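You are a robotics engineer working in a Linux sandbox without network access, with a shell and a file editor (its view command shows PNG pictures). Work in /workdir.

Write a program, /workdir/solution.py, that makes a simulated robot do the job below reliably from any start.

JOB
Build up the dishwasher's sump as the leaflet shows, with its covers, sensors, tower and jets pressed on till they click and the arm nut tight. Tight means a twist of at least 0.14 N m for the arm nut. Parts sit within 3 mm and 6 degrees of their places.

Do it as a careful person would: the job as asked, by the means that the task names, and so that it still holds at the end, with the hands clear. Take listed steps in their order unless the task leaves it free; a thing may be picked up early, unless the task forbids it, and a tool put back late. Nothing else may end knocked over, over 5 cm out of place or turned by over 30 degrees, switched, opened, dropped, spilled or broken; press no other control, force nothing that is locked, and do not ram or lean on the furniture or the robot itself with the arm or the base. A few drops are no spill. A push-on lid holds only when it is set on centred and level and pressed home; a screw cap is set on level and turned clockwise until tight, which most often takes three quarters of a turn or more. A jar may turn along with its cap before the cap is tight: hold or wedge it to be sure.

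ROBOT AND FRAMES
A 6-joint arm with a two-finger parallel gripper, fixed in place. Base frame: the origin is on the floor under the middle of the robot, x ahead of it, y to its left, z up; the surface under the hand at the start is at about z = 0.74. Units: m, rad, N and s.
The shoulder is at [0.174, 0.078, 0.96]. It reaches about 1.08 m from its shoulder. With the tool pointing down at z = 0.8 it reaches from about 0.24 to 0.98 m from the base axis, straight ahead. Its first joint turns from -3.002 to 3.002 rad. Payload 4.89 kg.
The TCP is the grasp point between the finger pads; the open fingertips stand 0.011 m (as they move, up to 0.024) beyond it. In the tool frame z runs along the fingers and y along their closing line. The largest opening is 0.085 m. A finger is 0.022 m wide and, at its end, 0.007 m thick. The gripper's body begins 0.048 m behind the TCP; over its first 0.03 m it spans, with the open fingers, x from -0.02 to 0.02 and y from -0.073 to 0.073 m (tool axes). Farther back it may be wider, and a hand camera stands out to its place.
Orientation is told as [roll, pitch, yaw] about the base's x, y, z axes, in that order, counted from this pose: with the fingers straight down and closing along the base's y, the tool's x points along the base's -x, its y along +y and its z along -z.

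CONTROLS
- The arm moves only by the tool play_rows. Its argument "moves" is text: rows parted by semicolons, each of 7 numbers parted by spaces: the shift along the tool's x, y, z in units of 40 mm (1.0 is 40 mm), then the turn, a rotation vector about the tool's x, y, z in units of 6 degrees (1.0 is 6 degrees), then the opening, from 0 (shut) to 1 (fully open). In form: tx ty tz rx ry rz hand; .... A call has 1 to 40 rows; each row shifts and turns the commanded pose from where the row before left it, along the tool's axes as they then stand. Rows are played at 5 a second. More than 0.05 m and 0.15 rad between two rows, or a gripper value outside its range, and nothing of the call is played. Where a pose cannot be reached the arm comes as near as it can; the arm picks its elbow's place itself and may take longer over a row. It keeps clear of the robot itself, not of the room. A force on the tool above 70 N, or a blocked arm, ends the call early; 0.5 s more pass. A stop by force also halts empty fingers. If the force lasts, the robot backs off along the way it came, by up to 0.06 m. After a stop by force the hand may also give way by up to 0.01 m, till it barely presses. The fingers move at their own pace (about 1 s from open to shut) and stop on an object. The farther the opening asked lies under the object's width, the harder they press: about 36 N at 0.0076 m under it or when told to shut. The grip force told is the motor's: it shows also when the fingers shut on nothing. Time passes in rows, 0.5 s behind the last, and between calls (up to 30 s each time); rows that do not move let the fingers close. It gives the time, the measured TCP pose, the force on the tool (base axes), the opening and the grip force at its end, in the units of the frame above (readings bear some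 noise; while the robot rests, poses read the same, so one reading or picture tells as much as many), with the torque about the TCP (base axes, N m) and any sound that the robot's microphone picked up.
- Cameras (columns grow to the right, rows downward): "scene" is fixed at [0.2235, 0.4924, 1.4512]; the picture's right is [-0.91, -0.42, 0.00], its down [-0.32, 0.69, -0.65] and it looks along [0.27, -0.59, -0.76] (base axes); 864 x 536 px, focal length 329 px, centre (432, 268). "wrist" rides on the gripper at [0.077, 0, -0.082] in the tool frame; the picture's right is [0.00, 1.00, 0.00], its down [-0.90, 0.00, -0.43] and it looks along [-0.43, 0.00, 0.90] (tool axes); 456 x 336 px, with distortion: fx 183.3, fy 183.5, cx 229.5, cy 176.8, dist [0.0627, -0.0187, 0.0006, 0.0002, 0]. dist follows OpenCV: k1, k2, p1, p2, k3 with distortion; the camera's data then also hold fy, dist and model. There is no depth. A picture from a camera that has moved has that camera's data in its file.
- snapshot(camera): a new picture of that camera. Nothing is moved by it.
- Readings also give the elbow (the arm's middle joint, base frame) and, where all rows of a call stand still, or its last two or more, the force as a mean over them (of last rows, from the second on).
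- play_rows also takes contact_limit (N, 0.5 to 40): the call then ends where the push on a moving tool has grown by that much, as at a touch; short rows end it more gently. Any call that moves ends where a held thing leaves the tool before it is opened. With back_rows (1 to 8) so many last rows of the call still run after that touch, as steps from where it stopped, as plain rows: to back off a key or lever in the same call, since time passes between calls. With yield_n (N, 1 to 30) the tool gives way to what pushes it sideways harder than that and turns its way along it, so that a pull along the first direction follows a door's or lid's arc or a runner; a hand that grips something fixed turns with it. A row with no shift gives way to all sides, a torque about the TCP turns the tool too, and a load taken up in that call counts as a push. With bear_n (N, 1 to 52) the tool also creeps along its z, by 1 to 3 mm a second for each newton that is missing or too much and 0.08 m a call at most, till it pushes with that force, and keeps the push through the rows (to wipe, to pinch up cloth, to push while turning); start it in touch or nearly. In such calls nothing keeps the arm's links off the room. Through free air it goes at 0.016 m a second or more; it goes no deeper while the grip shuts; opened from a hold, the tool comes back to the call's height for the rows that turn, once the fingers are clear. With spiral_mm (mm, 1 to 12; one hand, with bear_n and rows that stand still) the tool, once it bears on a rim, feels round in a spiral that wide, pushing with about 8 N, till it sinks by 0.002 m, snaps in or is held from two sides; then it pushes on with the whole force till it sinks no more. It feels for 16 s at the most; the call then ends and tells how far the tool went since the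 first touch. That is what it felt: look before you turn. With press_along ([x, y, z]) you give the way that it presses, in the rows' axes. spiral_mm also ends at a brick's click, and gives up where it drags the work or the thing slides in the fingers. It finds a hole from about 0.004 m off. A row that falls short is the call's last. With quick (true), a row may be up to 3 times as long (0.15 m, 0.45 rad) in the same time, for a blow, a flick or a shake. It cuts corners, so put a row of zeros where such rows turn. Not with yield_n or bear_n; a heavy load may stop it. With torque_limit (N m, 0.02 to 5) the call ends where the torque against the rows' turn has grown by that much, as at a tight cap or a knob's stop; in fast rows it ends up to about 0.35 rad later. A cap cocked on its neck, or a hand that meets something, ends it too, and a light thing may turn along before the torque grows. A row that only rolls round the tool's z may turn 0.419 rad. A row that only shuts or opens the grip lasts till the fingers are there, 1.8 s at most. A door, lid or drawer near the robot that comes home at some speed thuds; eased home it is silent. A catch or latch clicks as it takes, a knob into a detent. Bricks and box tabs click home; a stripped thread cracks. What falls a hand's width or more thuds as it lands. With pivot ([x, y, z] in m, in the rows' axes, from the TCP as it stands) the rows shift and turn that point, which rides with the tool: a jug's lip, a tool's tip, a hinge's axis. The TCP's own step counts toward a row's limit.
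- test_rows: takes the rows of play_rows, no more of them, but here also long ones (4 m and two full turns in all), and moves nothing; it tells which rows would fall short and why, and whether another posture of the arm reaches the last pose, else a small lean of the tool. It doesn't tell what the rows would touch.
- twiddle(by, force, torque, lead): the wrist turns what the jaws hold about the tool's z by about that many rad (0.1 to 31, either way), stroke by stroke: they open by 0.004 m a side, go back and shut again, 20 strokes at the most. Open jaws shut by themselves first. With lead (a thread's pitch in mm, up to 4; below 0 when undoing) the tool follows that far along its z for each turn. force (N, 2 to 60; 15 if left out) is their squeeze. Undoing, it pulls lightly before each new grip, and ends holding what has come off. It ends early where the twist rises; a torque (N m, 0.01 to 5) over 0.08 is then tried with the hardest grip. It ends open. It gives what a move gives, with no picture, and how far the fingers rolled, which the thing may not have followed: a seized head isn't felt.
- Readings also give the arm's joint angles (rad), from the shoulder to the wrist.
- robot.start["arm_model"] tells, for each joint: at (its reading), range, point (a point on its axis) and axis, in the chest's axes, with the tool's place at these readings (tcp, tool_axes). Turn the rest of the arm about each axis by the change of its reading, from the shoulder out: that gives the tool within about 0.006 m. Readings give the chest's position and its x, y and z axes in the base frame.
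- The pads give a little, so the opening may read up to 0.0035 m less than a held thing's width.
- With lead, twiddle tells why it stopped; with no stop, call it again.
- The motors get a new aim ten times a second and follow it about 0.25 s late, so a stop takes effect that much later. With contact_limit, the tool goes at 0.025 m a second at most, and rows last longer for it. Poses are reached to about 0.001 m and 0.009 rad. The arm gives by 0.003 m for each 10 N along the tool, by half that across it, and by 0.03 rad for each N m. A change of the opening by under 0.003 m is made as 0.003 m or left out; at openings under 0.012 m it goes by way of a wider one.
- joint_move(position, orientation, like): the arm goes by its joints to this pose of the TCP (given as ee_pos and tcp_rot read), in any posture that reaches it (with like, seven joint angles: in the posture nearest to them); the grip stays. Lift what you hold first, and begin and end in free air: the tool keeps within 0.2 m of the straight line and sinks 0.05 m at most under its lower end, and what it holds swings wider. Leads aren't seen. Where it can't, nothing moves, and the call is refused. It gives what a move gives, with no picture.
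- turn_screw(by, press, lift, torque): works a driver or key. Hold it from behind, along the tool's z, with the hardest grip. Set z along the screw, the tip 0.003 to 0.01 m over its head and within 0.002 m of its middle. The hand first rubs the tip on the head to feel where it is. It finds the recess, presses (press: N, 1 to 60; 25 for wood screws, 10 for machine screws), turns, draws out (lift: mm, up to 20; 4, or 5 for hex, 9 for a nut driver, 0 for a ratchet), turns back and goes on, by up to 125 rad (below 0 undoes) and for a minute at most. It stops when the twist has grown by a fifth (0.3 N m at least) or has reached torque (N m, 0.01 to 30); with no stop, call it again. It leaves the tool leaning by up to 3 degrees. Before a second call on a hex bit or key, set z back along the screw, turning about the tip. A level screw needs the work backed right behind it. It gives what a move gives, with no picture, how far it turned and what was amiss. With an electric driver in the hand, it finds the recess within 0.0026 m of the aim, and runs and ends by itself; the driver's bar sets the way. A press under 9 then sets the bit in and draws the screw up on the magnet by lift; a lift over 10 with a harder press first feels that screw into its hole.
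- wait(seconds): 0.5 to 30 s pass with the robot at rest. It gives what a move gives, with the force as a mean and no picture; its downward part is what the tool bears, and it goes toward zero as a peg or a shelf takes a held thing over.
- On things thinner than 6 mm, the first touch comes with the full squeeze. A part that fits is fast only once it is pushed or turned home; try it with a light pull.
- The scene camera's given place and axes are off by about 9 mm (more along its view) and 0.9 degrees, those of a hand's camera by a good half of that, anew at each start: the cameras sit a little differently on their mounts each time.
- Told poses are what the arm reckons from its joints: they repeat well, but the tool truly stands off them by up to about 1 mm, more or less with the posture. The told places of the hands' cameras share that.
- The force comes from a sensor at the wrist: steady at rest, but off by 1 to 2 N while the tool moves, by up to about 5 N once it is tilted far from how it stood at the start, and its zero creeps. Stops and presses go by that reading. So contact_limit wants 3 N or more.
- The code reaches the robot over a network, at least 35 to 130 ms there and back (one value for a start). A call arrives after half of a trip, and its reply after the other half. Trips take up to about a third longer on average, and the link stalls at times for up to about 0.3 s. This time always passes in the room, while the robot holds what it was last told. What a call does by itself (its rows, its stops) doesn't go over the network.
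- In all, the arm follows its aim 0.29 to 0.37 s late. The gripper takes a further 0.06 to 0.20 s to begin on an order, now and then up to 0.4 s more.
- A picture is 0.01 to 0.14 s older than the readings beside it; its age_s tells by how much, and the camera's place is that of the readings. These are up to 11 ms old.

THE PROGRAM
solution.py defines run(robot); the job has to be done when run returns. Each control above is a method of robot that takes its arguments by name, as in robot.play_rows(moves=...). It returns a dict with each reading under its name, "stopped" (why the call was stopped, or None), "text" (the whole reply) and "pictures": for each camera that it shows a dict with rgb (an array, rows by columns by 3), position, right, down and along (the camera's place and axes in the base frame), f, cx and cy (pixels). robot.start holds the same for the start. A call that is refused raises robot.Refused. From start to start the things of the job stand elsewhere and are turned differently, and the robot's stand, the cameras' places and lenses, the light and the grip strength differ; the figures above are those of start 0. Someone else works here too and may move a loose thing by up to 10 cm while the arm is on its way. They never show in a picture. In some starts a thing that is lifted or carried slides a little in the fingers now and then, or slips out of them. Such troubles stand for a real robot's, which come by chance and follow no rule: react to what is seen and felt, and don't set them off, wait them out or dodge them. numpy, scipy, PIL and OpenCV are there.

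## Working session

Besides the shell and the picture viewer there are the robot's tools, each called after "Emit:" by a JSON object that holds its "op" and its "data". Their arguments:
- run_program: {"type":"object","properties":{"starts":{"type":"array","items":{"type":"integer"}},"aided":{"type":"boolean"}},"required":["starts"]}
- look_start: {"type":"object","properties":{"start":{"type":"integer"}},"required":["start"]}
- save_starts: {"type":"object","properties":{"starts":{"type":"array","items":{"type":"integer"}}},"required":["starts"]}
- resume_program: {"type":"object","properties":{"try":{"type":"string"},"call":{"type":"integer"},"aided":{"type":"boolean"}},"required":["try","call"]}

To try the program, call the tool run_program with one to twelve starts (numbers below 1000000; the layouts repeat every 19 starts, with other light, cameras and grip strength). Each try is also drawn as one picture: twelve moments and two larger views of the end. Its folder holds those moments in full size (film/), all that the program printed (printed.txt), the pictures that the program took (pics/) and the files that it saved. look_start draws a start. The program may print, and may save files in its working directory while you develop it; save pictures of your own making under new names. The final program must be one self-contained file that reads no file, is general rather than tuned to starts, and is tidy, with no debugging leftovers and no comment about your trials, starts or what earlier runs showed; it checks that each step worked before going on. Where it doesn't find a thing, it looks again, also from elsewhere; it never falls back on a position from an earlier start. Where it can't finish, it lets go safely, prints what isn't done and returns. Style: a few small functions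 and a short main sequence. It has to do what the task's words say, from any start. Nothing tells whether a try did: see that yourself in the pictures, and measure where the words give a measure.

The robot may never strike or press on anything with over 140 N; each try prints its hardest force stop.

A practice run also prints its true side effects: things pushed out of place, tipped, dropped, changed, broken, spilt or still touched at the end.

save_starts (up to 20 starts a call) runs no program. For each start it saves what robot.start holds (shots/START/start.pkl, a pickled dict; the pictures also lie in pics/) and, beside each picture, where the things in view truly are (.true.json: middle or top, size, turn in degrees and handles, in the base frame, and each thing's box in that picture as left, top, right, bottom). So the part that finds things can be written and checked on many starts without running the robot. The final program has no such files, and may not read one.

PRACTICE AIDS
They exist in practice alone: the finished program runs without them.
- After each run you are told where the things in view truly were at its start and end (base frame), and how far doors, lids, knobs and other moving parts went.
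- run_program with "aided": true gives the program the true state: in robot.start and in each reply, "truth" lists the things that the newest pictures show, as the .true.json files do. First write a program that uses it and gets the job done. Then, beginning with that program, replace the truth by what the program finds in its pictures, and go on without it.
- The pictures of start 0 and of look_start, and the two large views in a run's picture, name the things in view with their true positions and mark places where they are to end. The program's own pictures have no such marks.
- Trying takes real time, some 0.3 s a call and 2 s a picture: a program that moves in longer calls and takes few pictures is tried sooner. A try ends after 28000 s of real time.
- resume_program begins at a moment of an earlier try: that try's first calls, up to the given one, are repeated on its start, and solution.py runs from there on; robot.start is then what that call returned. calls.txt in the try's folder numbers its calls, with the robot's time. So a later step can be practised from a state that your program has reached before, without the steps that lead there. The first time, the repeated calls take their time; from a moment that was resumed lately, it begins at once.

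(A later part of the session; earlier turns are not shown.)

View /workdir/tmp/a.png

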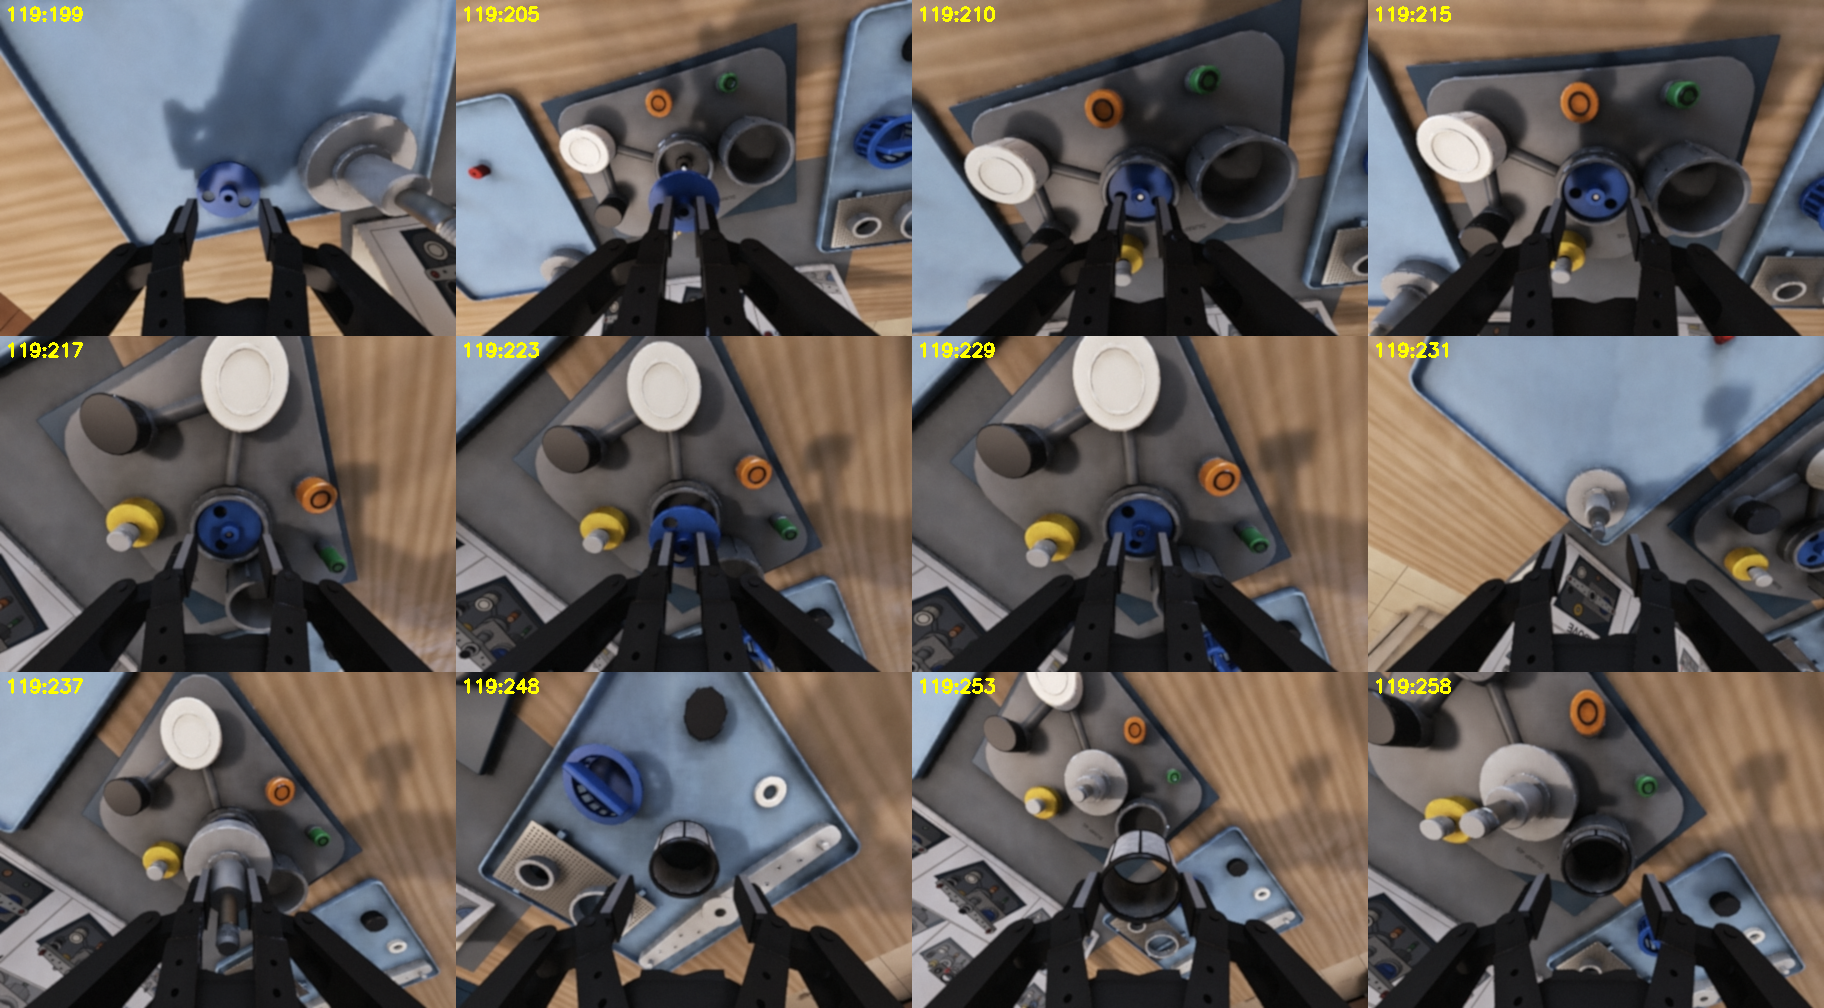

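View /workdir/tmp/b.png

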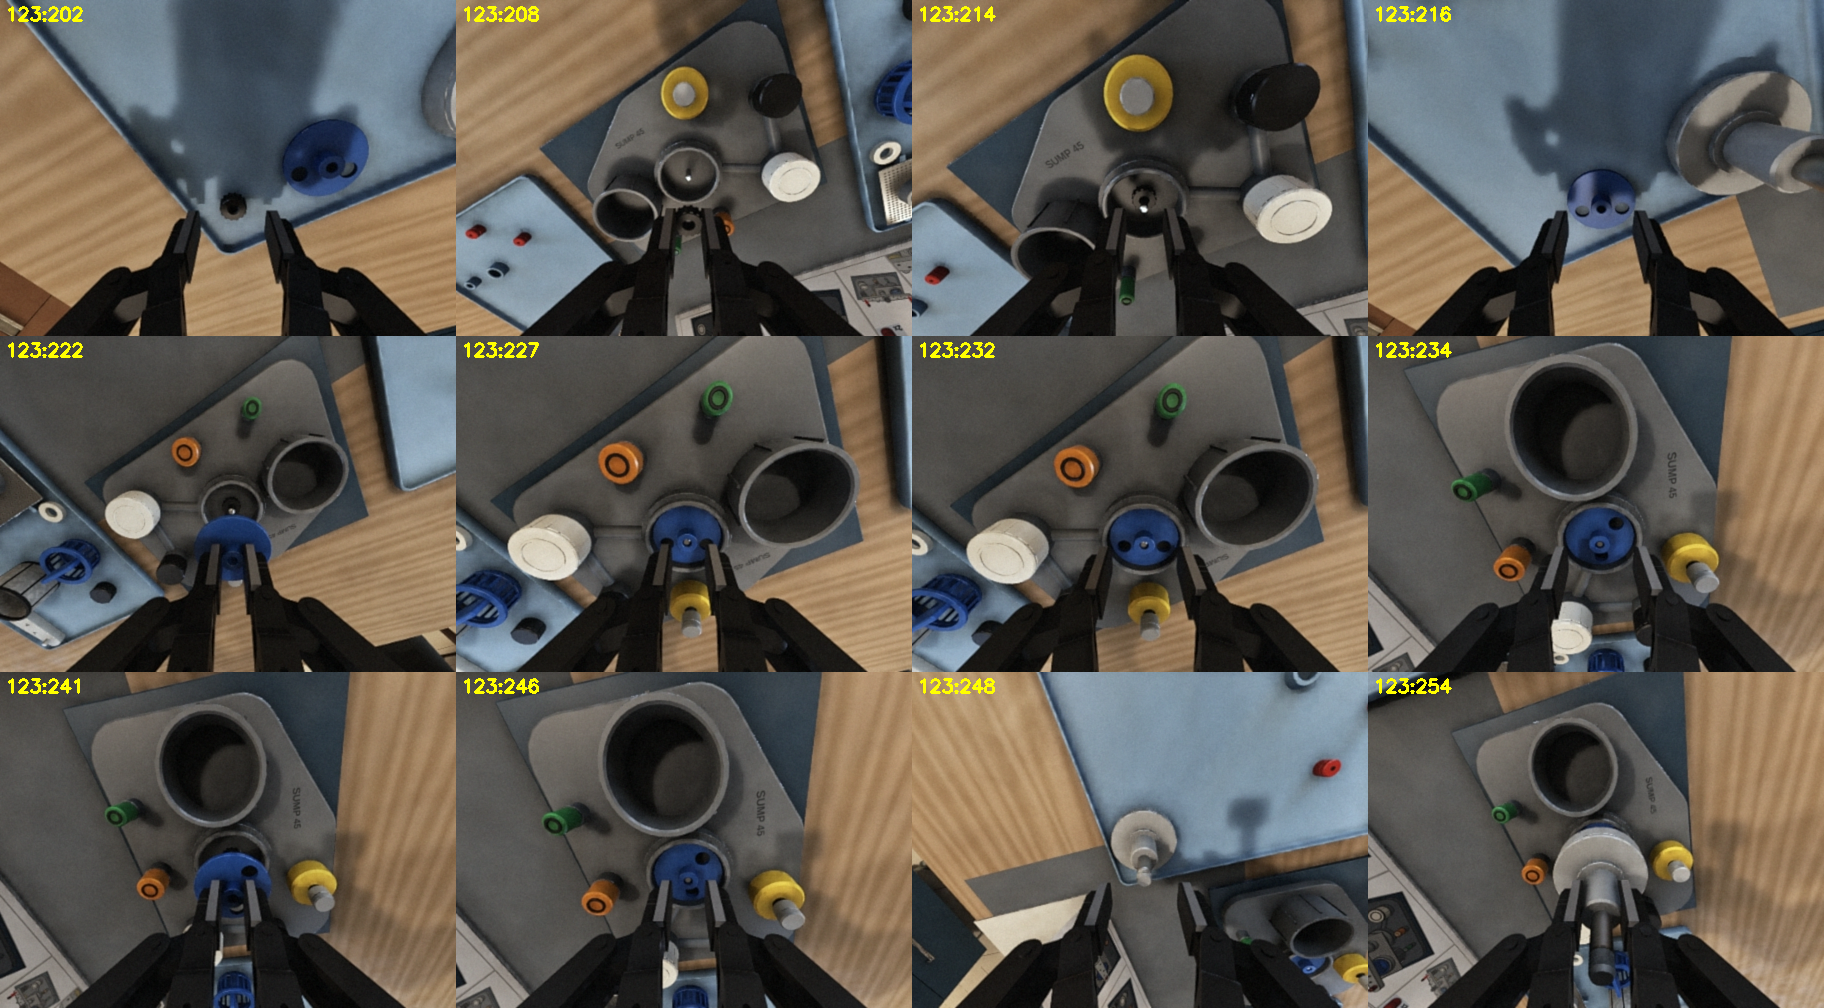

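```bash
cd /workdir; python - <<'E'
import glob,re
for s,pic in ((119,229),(123,246),(119,210),(123,227)):
    snaps=[int(l.split()[0]) for l in open(f'runs/032_start{s}/calls.txt') if 'snapshot' in l]
    pics=sorted(int(f.split('/')[-1][:3]) for f in glob.glob(f'runs/032_start{s}/pics/*wrist.png'))[1:]
    print(s,len(snaps),len(pics),pic,snaps[pics.index(pic)])
E
head -3 runs/032_start119/calls.txt
cat > solution.py <<'E'
def run(robot):
    reply = robot.snapshot(camera="wrist")
    for thing in reply.get("truth", []):
        print({k: v for k, v in thing.items() if k not in ("box", "boxes", "handles")})
E
```

```text
119 75 75 229 196
123 75 75 246 210
119 75 75 210 179
123 75 75 227 193
1 2.5 s play_rows
2 2.6 s snapshot
3 11.4 s play_rows
```

Emit:
{"op": "resume_program", "data": {"try": "032_start119", "call": 196, "aided": true}}

```text
start 119: the program ran to its end; ended at 337 s after 1 calls; force stops 0; side effects: none; picture: runs/033_start119/film.png
truly, at the start (base frame, m): dishwasher sump middle [0.668, 0.274, 0.767], turned -86.0 degrees; check valve middle [0.653, -0.173, 0.753], turned 13.0 degrees; drain rotor middle [0.73, 0.072, 0.758], turned -90.0 degrees; flood float middle [0.655, 0.065, 0.754], turned -90.0 degrees; diverter gear middle [0.771, -0.201, 0.744], turned 170.0 degrees; diverter disc middle [0.818, -0.045, 0.751], turned -90.0 degrees; fine filter middle [0.685, 0.585, 0.768], turned -90.0 degrees; flat screen middle [0.805, 0.54, 0.758], turned -90.0 degrees; coarse filter middle [0.685, 0.498, 0.766], turned -90.0 degrees; arm bearing middle [0.592, 0.6, 0.747], turned -90.0 degrees; short spray arm middle [0.71, 0.668, 0.755], turned 0.0 degrees; valve cap middle [0.717, -0.202, 0.75], turned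 85.0 degrees; drain cover middle [0.73, -0.03, 0.754], turned 9.0 degrees; float stop middle [0.709, -0.133, 0.751], turned -56.0 degrees; soil sensor middle [0.608, -0.162, 0.753], turned -22.0 degrees; heat probe middle [0.639, -0.23, 0.747], turned -42.0 degrees
truly, at the end (base frame, m): dishwasher sump middle [0.668, 0.274, 0.767], turned -86.0 degrees; flood float middle [0.74, 0.242, 0.77], turned -86.0 degrees; diverter disc middle [0.668, 0.273, 0.776], turned -87.0 degrees; fine filter middle [0.685, 0.585, 0.768], turned -90.0 degrees; flat screen middle [0.805, 0.54, 0.758], turned -90.0 degrees; coarse filter middle [0.685, 0.498, 0.766], turned -90.0 degrees; arm bearing middle [0.592, 0.6, 0.747], turned -90.0 degrees; short spray arm middle [0.71, 0.668, 0.755], turned 0.0 degrees; valve cap middle [0.705, 0.176, 0.782], turned 74.0 degrees; drain cover middle [0.626, 0.183, 0.783], turned -2.0 degrees; float stop middle [0.74, 0.242, 0.792], turned -70.0 degrees; soil sensor middle [0.596, 0.264, 0.775], turned -18.0 degrees; heat probe middle [0.592, 0.328, 0.776], turned -46.0 degrees; spray tower middle [0.815, 0.052, 0.788], turned -90.0 degrees; arm nut middle [0.597, 0.518, 0.751], turned -111.0 degrees; end jet middle [0.635, 0.023, 0.75], turned 172.0 degrees
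{'name': 'dishwasher sump', 'centre': [0.668, 0.274, 0.767], 'size': [0.27, 0.205, 0.055], 'yaw': -86.0, 'tilt': 0, 'foot_top_z': [0.74, 0.795]}
{'name': 'check valve', 'centre': [0.705, 0.176, 0.773], 'size': [0.018, 0.018, 0.027], 'yaw': 16.0, 'tilt': 0, 'foot_top_z': [0.76, 0.787]}
{'name': 'drain rotor', 'centre': [0.626, 0.182, 0.774], 'size': [0.027, 0.027, 0.028], 'yaw': -87.0, 'tilt': 0, 'foot_top_z': [0.76, 0.787]}
{'name': 'flood float', 'centre': [0.74, 0.242, 0.77], 'size': [0.04, 0.04, 0.02], 'yaw': -86.0, 'tilt': 0, 'foot_top_z': [0.76, 0.78]}
{'name': 'diverter gear', 'centre': [0.668, 0.273, 0.764], 'size': [0.019, 0.019, 0.009], 'yaw': 177.0, 'tilt': 0, 'foot_top_z': [0.76, 0.769]}
{'name': 'diverter disc', 'centre': [0.668, 0.273, 0.776], 'size': [0.055, 0.055, 0.014], 'yaw': -87.0, 'tilt': 0, 'foot_top_z': [0.769, 0.783]}
{'name': 'fine filter', 'centre': [0.685, 0.585, 0.768], 'size': [0.058, 0.058, 0.049], 'yaw': -90.0, 'tilt': 0, 'foot_top_z': [0.744, 0.793]}
{'name': 'flat screen', 'centre': [0.805, 0.54, 0.758], 'size': [0.15, 0.086, 0.013], 'yaw': -90.0, 'tilt': 0, 'foot_top_z': [0.752, 0.765]}
{'name': 'coarse filter', 'centre': [0.685, 0.498, 0.766], 'size': [0.058, 0.058, 0.044], 'yaw': -90.0, 'tilt': 0, 'foot_top_z': [0.744, 0.788]}
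{'name': 'arm bearing', 'centre': [0.592, 0.6, 0.747], 'size': [0.026, 0.026, 0.006], 'yaw': -90.0, 'tilt': 0, 'foot_top_z': [0.744, 0.75]}
{'name': 'short spray arm', 'centre': [0.71, 0.668, 0.755], 'size': [0.28, 0.044, 0.022], 'yaw': 0.0, 'tilt': 0, 'foot_top_z': [0.744, 0.766]}
{'name': 'valve cap', 'centre': [0.705, 0.176, 0.782], 'size': [0.032, 0.032, 0.02], 'yaw': 74.0, 'tilt': 0, 'foot_top_z': [0.772, 0.792]}
{'name': 'drain cover', 'centre': [0.626, 0.183, 0.783], 'size': [0.045, 0.045, 0.021], 'yaw': -2.0, 'tilt': 0, 'foot_top_z': [0.772, 0.793]}
{'name': 'float stop', 'centre': [0.74, 0.242, 0.792], 'size': [0.017, 0.017, 0.014], 'yaw': -70.0, 'tilt': 0, 'foot_top_z': [0.785, 0.799]}
{'name': 'soil sensor', 'centre': [0.596, 0.264, 0.775], 'size': [0.023, 0.023, 0.027], 'yaw': -18.0, 'tilt': 0, 'foot_top_z': [0.761, 0.788]}
{'name': 'heat probe', 'centre': [0.592, 0.328, 0.776], 'size': [0.014, 0.014, 0.028], 'yaw': -46.0, 'tilt': 2, 'foot_top_z': [0.762, 0.791]}
```

Emit:
{"op": "resume_program", "data": {"try": "032_start123", "call": 210, "aided": true}}

```text
start 123: the program ran to its end; ended at 374 s after 1 calls; force stops 1, the hardest at 70 N; side effects: none; picture: runs/034_start123/film.png
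truly, at the start (base frame, m): dishwasher sump middle [0.746, 0.18, 0.767], turned 91.0 degrees; check valve middle [0.819, -0.191, 0.757], turned 5.0 degrees; drain rotor middle [0.842, -0.006, 0.758], turned 114.0 degrees; flood float middle [0.719, -0.014, 0.754], turned -174.0 degrees; diverter gear middle [0.918, -0.217, 0.748], turned -90.0 degrees; diverter disc middle [0.918, -0.145, 0.751], turned -90.0 degrees; fine filter middle [0.775, 0.484, 0.768], turned -90.0 degrees; flat screen middle [0.895, 0.44, 0.758], turned -90.0 degrees; coarse filter middle [0.776, 0.397, 0.766], turned -90.0 degrees; arm bearing middle [0.837, 0.378, 0.747], turned -11.0 degrees; short spray arm middle [0.8, 0.568, 0.755], turned 0.0 degrees; valve cap middle [0.788, -0.317, 0.75], turned -132.0 degrees; drain cover middle [0.83, -0.095, 0.754], turned -90.0 degrees; float stop middle [0.711, -0.186, 0.751], turned 84.0 degrees; soil sensor middle [0.89, -0.346, 0.753], turned -114.0 degrees; heat probe middle [0.72, -0.232, 0.751], turned 29.0 degrees
truly, at the end (base frame, m): dishwasher sump middle [0.746, 0.18, 0.767], turned 91.0 degrees; flood float middle [0.676, 0.215, 0.77], turned -172.0 degrees; diverter disc middle [0.746, 0.18, 0.776], turned 93.0 degrees; fine filter middle [0.775, 0.484, 0.768], turned -90.0 degrees; flat screen middle [0.895, 0.44, 0.758], turned -90.0 degrees; coarse filter middle [0.776, 0.397, 0.766], turned -90.0 degrees; arm bearing middle [0.837, 0.378, 0.747], turned -11.0 degrees; short spray arm middle [0.8, 0.568, 0.755], turned 0.0 degrees; valve cap middle [0.714, 0.28, 0.782], turned -131.0 degrees; drain cover middle [0.792, 0.269, 0.783], turned -91.0 degrees; float stop middle [0.675, 0.215, 0.792], turned 85.0 degrees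; soil sensor middle [0.818, 0.187, 0.775], turned -113.0 degrees; heat probe middle [0.819, 0.122, 0.776], turned -42.0 degrees; spray tower middle [0.915, -0.048, 0.788], turned -90.0 degrees; arm nut middle [0.71, 0.419, 0.751], turned 35.0 degrees; end jet middle [0.729, -0.073, 0.75], turned -96.0 degrees
{'name': 'dishwasher sump', 'centre': [0.746, 0.18, 0.767], 'size': [0.27, 0.205, 0.055], 'yaw': 91.0, 'tilt': 0, 'foot_top_z': [0.74, 0.795]}
{'name': 'check valve', 'centre': [0.714, 0.279, 0.773], 'size': [0.018, 0.018, 0.027], 'yaw': 8.0, 'tilt': 0, 'foot_top_z': [0.76, 0.787]}
{'name': 'drain rotor', 'centre': [0.793, 0.269, 0.774], 'size': [0.027, 0.027, 0.028], 'yaw': -179.0, 'tilt': 0, 'foot_top_z': [0.76, 0.787]}
{'name': 'flood float', 'centre': [0.676, 0.215, 0.77], 'size': [0.04, 0.04, 0.02], 'yaw': -172.0, 'tilt': 0, 'foot_top_z': [0.76, 0.78]}
{'name': 'diverter gear', 'centre': [0.745, 0.181, 0.764], 'size': [0.019, 0.019, 0.009], 'yaw': -96.0, 'tilt': 0, 'foot_top_z': [0.76, 0.769]}
{'name': 'diverter disc', 'centre': [0.746, 0.18, 0.776], 'size': [0.055, 0.055, 0.014], 'yaw': 93.0, 'tilt': 0, 'foot_top_z': [0.769, 0.783]}
{'name': 'fine filter', 'centre': [0.775, 0.484, 0.768], 'size': [0.058, 0.058, 0.049], 'yaw': -90.0, 'tilt': 0, 'foot_top_z': [0.744, 0.793]}
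{'name': 'flat screen', 'centre': [0.895, 0.44, 0.758], 'size': [0.15, 0.086, 0.013], 'yaw': -90.0, 'tilt': 0, 'foot_top_z': [0.752, 0.765]}
{'name': 'coarse filter', 'centre': [0.776, 0.397, 0.766], 'size': [0.058, 0.058, 0.044], 'yaw': -90.0, 'tilt': 0, 'foot_top_z': [0.744, 0.788]}
{'name': 'arm bearing', 'centre': [0.837, 0.378, 0.747], 'size': [0.026, 0.026, 0.006], 'yaw': -11.0, 'tilt': 0, 'foot_top_z': [0.744, 0.75]}
{'name': 'short spray arm', 'centre': [0.8, 0.568, 0.755], 'size': [0.28, 0.044, 0.022], 'yaw': 0.0, 'tilt': 0, 'foot_top_z': [0.744, 0.766]}
{'name': 'valve cap', 'centre': [0.714, 0.28, 0.782], 'size': [0.032, 0.032, 0.02], 'yaw': -131.0, 'tilt': 0, 'foot_top_z': [0.772, 0.792]}
{'name': 'drain cover', 'centre': [0.792, 0.269, 0.783], 'size': [0.045, 0.045, 0.021], 'yaw': -91.0, 'tilt': 0, 'foot_top_z': [0.772, 0.793]}
{'name': 'float stop', 'centre': [0.675, 0.215, 0.792], 'size': [0.017, 0.017, 0.014], 'yaw': 85.0, 'tilt': 0, 'foot_top_z': [0.785, 0.799]}
{'name': 'soil sensor', 'centre': [0.818, 0.187, 0.775], 'size': [0.023, 0.023, 0.027], 'yaw': -113.0, 'tilt': 0, 'foot_top_z': [0.761, 0.788]}
{'name': 'heat probe', 'centre': [0.819, 0.122, 0.776], 'size': [0.014, 0.014, 0.028], 'yaw': -42.0, 'tilt': 0, 'foot_top_z': [0.762, 0.79]}
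```

```bash
cd /workdir; wc -l solution.py tmp/solution_run032.py; cp tmp/solution_run032.py solution.py; cmp solution.py runs/032_start122/solution.py && echo restored; ls runs | tail -5; for s in $(seq 112 123); do echo -n "$s:$(tail -1 runs/032_start$s/calls.txt | cut -d' ' -f1) "; done
```

```text
    4 solution.py
 1767 tmp/solution_run032.py
 1771 total
restored
032_start121
032_start122
032_start123
033_start119
034_start123
112:406 113:413 114:406 115:399 116:411 117:460 118:402 119:426 120:452 121:434 122:409 123:423 
```

```bash
cd /workdir; cat > tmp/inspect_end.py <<'E'
import numpy as np
SEATS = {"check valve": (100, 30, 20), "drain rotor": (88, -48, 20), "flood float": (36, 70, 20), "diverter gear": (0, 0, 20),
         "diverter disc": (0, 0, 29), "fine filter": (-76, 0, 20), "flat screen": (-42, 0, 55), "coarse filter": (-76, 0, 43),
         "arm bearing": (0, 0, 88), "short spray arm": (0, 0, 94), "valve cap": (100, 30, 32), "drain cover": (88, -48, 32),
         "float stop": (36, 70, 45), "soil sensor": (5, -72, 21), "heat probe": (-60, -72, 22), "spray tower": (0, 0, 32),
         "arm nut": (0, 0, 110), "end jet": (122, 0, 108)}
PERIOD = {"drain rotor": 90, "diverter disc": 360, "flat screen": 360, "coarse filter": 180, "short spray arm": 180}


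def run(robot):
    truth = robot.snapshot(camera="wrist")["truth"]
    sump = truth[0]
    c, s = np.cos(np.radians(sump["yaw"])), np.sin(np.radians(sump["yaw"]))
    out = []
    for thing in truth[1:]:
        if thing["name"] in SEATS:
            dx, dy = (np.array(thing["centre"]) - sump["centre"])[:2] * 1000
            x, y, z = SEATS[thing["name"]]
            off = np.hypot(c * dx + s * dy - x, -s * dx + c * dy - y)
            period = PERIOD.get(thing["name"])
            turn = f" turn {(thing['yaw'] - sump['yaw'] + period / 2) % period - period / 2:.0f}" if period else ""
            out.append(f"{thing['name'].split()[-1]} {off:.1f}/{thing['foot_top_z'][0] * 1000 - 740 - z:.0f}/{thing['tilt']}{turn}")
    print("off/height/tilt:", "; ".join(out))
    robot.play_rows(moves=";".join(["0 0 -1 0 0 0 1"] * 3 + ["0 0 0 0 0 0 1"]))
E
cp tmp/inspect_end.py solution.py
```

```text
(no output)
```

Emit:
{"op": "resume_program", "data": {"try": "032_start122", "call": 409, "aided": true}}

```text
start 122: the program ran to its end; ended at 782 s after 2 calls; force stops 0; side effects: none; picture: runs/035_start122/film.png
truly, at the start (base frame, m): dishwasher sump middle [0.682, 0.179, 0.767], turned -94.0 degrees; check valve middle [0.82, -0.295, 0.753], turned -81.0 degrees; drain rotor middle [0.772, -0.013, 0.758], turned -31.0 degrees; flood float middle [0.705, -0.035, 0.754], turned -90.0 degrees; diverter gear middle [0.868, -0.217, 0.748], turned -90.0 degrees; diverter disc middle [0.868, -0.145, 0.751], turned -90.0 degrees; fine filter middle [0.735, 0.485, 0.768], turned -90.0 degrees; flat screen middle [0.855, 0.44, 0.758], turned -90.0 degrees; coarse filter middle [0.762, 0.388, 0.766], turned 80.0 degrees; arm bearing middle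 [0.66, 0.472, 0.747], turned -62.0 degrees; short spray arm middle [0.76, 0.568, 0.755], turned 0.0 degrees; valve cap middle [0.695, -0.277, 0.75], turned 78.0 degrees; drain cover middle [0.78, -0.095, 0.754], turned -90.0 degrees; float stop middle [0.86, -0.327, 0.747], turned -21.0 degrees; soil sensor middle [0.74, -0.148, 0.757], turned 72.0 degrees; heat probe middle [0.706, -0.338, 0.747], turned -137.0 degrees
truly, at the end (base frame, m): dishwasher sump middle [0.682, 0.179, 0.767], turned -94.0 degrees; flood float middle [0.749, 0.137, 0.77], turned -95.0 degrees; fine filter middle [0.688, 0.255, 0.785], turned -94.0 degrees; flat screen middle [0.685, 0.222, 0.801], turned -95.0 degrees; coarse filter middle [0.688, 0.255, 0.805], turned 86.0 degrees; short spray arm middle [0.681, 0.179, 0.845], turned 85.0 degrees; valve cap middle [0.704, 0.077, 0.783], turned 89.0 degrees; drain cover middle [0.628, 0.095, 0.783], turned -94.0 degrees; float stop middle [0.749, 0.138, 0.792], turned -24.0 degrees; soil sensor middle [0.61, 0.18, 0.775], turned 68.0 degrees; heat probe middle [0.615, 0.244, 0.776], turned -139.0 degrees; spray tower middle [0.682, 0.179, 0.816], turned -94.0 degrees; arm nut middle [0.682, 0.179, 0.858], turned 78.0 degrees; end jet middle [0.692, 0.301, 0.855], turned -95.0 degrees; end jet middle [0.671, 0.058, 0.855], turned -95.0 degrees; blue valve tray middle [0.76, -0.12, 0.747], turned -90.0 degrees
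off/height/tilt: valve 1.0/0/0; rotor 1.1/0/0 turn 0; float 1.2/0/0; gear 0.0/0/0; disc 1.0/0/0 turn 0; filter 0.7/0/0; screen 1.1/0/0 turn -1; filter 0.7/0/0 turn 0; bearing 0.0/0/0; arm 1.0/0/0 turn -1; cap 1.0/1/0; cover 0.4/0/0; stop 0.4/0/0; sensor 1.0/0/0; probe 0.7/0/0
```

Emit:
{"op": "resume_program", "data": {"try": "032_start120", "call": 452, "aided": true}}

```text
start 120: the program ran to its end; ended at 941 s after 2 calls; force stops 0; side effects: none; picture: runs/036_start120/film.png
truly, at the start (base frame, m): dishwasher sump middle [0.668, 0.279, 0.767], turned 12.0 degrees; check valve middle [0.78, -0.06, 0.757], turned -90.0 degrees; drain rotor middle [0.78, 0.072, 0.758], turned -90.0 degrees; flood float middle [0.654, 0.052, 0.754], turned 175.0 degrees; diverter gear middle [0.868, -0.117, 0.748], turned -90.0 degrees; diverter disc middle [0.868, -0.045, 0.751], turned -90.0 degrees; fine filter middle [0.735, 0.585, 0.768], turned -90.0 degrees; flat screen middle [0.855, 0.54, 0.758], turned -90.0 degrees; coarse filter middle [0.735, 0.498, 0.766], turned -90.0 degrees; arm bearing middle [0.626, 0.589, 0.747], turned -46.0 degrees; short spray arm middle [0.76, 0.668, 0.755], turned 0.0 degrees; valve cap middle [0.753, -0.114, 0.754], turned -40.0 degrees; drain cover middle [0.78, 0.005, 0.754], turned -90.0 degrees; float stop middle [0.67, -0.046, 0.751], turned 81.0 degrees; soil sensor middle [0.689, -0.109, 0.757], turned 54.0 degrees; heat probe middle [0.815, -0.241, 0.747], turned -146.0 degrees
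truly, at the end (base frame, m): dishwasher sump middle [0.668, 0.279, 0.767], turned 12.0 degrees; flood float middle [0.69, 0.355, 0.77], turned 172.0 degrees; fine filter middle [0.593, 0.264, 0.785], turned -94.0 degrees; flat screen middle [0.626, 0.271, 0.802], turned 12.0 degrees; coarse filter middle [0.592, 0.264, 0.805], turned -169.0 degrees; short spray arm middle [0.668, 0.279, 0.845], turned 12.0 degrees; valve cap middle [0.76, 0.329, 0.782], turned -43.0 degrees; drain cover middle [0.764, 0.25, 0.783], turned -93.0 degrees; float stop middle [0.689, 0.355, 0.792], turned 78.0 degrees; soil sensor middle [0.688, 0.21, 0.775], turned 51.0 degrees; heat probe middle [0.625, 0.196, 0.776], turned -124.0 degrees; arm nut middle [0.668, 0.279, 0.858], turned -97.0 degrees; end jet middle [0.549, 0.254, 0.855], turned 131.0 degrees; end jet middle [0.787, 0.304, 0.855], turned -47.0 degrees; sump leaflet middle [1.032, 0.356, 0.873], turned -92.0 degrees; blue filter tray middle [0.76, 0.58, 0.746], turned -90.0 degrees
off/height/tilt: valve 1.2/0/0; rotor 0.3/0/0 turn -1; float 1.3/0/0; gear 1.0/0/0; disc 0.0/0/0 turn 0; filter 1.0/0/0; screen 1.2/0/0 turn 0; filter 1.8/0/0 turn -1; bearing 0.0/0/0; arm 0.0/0/0 turn 0; cap 0.4/0/0; cover 0.3/0/0; stop 0.3/0/0; sensor 0.4/0/0; probe 0.7/0/0
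```

```bash
cd /workdir; cp tmp/solution_run032.py solution.py
```

```text
(no output)
```

```bash
cd /workdir; ls -ld --time-style=full-iso runs/033* runs/034* runs/035* runs/036* tmp/inspect_end.py | cut -c30-; cmp solution.py runs/032_start122/solution.py && echo same
```

```text
 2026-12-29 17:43:41.264481193 +0000 runs/033_start119
 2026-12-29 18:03:44.060427177 +0000 runs/034_start123
 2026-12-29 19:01:47.896270722 +0000 runs/035_start122
 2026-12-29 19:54:39.220128301 +0000 runs/036_start120
 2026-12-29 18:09:21.792412010 +0000 tmp/inspect_end.py
same
```

```bash
cd /workdir; cat src/dev.py | head -70; ./build.sh
```

```text
_run = run
np.set_printoptions(suppress=True, legacy='1.25')
_cells, _init = [], Cell.__init__


def _new(self, robot):
    _init(self, robot); _cells.append(self)


Cell.__init__ = _new


def _state():
    c = _cells[-1]
    return dict(mount=c.mount.copy(), gain=c.gain.copy(), sump=c.sump.place, trays=[t.place for t in c.trays], fixtures=[t.place for t in c.fixtures],
                leaflet=c.leaflet and (c.leaflet.place, c.leaflet.shape.prisms), parts={p.name: (p.place, p.fitted) for p in c.parts},
                held=c.held and (c.held.name, c.held.grip.hold.copy(), c.held.grip.width))


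class _Spy:
    def __init__(s, robot):
        import time
        s.states = {}
        s.robot, s.start, s.Refused, s.rec, s.t0, s.clock = robot, robot.start, robot.Refused, [('start', {}, robot.start)], time.time(), 0

    def __getattr__(s, name):
        def call(**kw):
            import time, pickle
            r = getattr(s.robot, name)(**kw)
            s.rec.append((name, kw, r))
            if name == 'snapshot' and _cells: s.states[len(s.rec) - 1] = _state()
            s.clock = r.get('clock', s.clock)
            skip = ('clock', 'ee_pos', 'tcp_rot', 'force:', 'wrist_torque', 'finger_gap', 'gripper_force', 'joint', 'elbow', 'chest', 'mean force')
            extra = ' | '.join(l[:110] for l in r['text'].split('\n') if not l.startswith(skip))
            opts = {k: v for k, v in kw.items() if k != 'moves'}
            if 'ee_pos' in r:
                print('   #%d t%.0f w%.0f %s n%d %s p(%.1f %.1f %.1f) y%.0f l%.0f F%s T%.3f g%.1f/%.0f %s' % (len(s.rec) - 1, s.clock, time.time() - s.t0, name[:4], kw.get('moves', '').count(';') + 1, opts or '',
                      r['ee_pos'][0] * 1e3, r['ee_pos'][1] * 1e3, r['ee_pos'][2] * 1e3 - 740, np.degrees(r['tcp_rot'][2]), np.degrees(r['tcp_rot'][1]), r['force'], r['wrist_torque'][2], r['finger_gap'] * 1e3, r['gripper_force'], extra))
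            else:
                print('   #%d %s' % (len(s.rec) - 1, name))
            return r
        return call


def run(robot):
    import sys, pickle, traceback, time
    out = sys.stdout
    sys.stdout = open('log.txt', 'w', buffering=1)
    spy = _Spy(robot)
    try:
        _run(spy)
    except Exception:
        traceback.print_exc(file=sys.stdout)
    finally:
        pickle.dump(spy.rec, open('rec.pkl', 'wb')); pickle.dump(spy.states, open('states.pkl', 'wb'))
        sys.stdout.close(); sys.stdout = out
        lines = [l for l in open('log.txt') if not l.startswith('  ')]
        print('sim %.0f wall %.0f' % (spy.clock, time.time() - spy.t0), ''.join(lines[-2:])[-200:])
1848 solution.py
```

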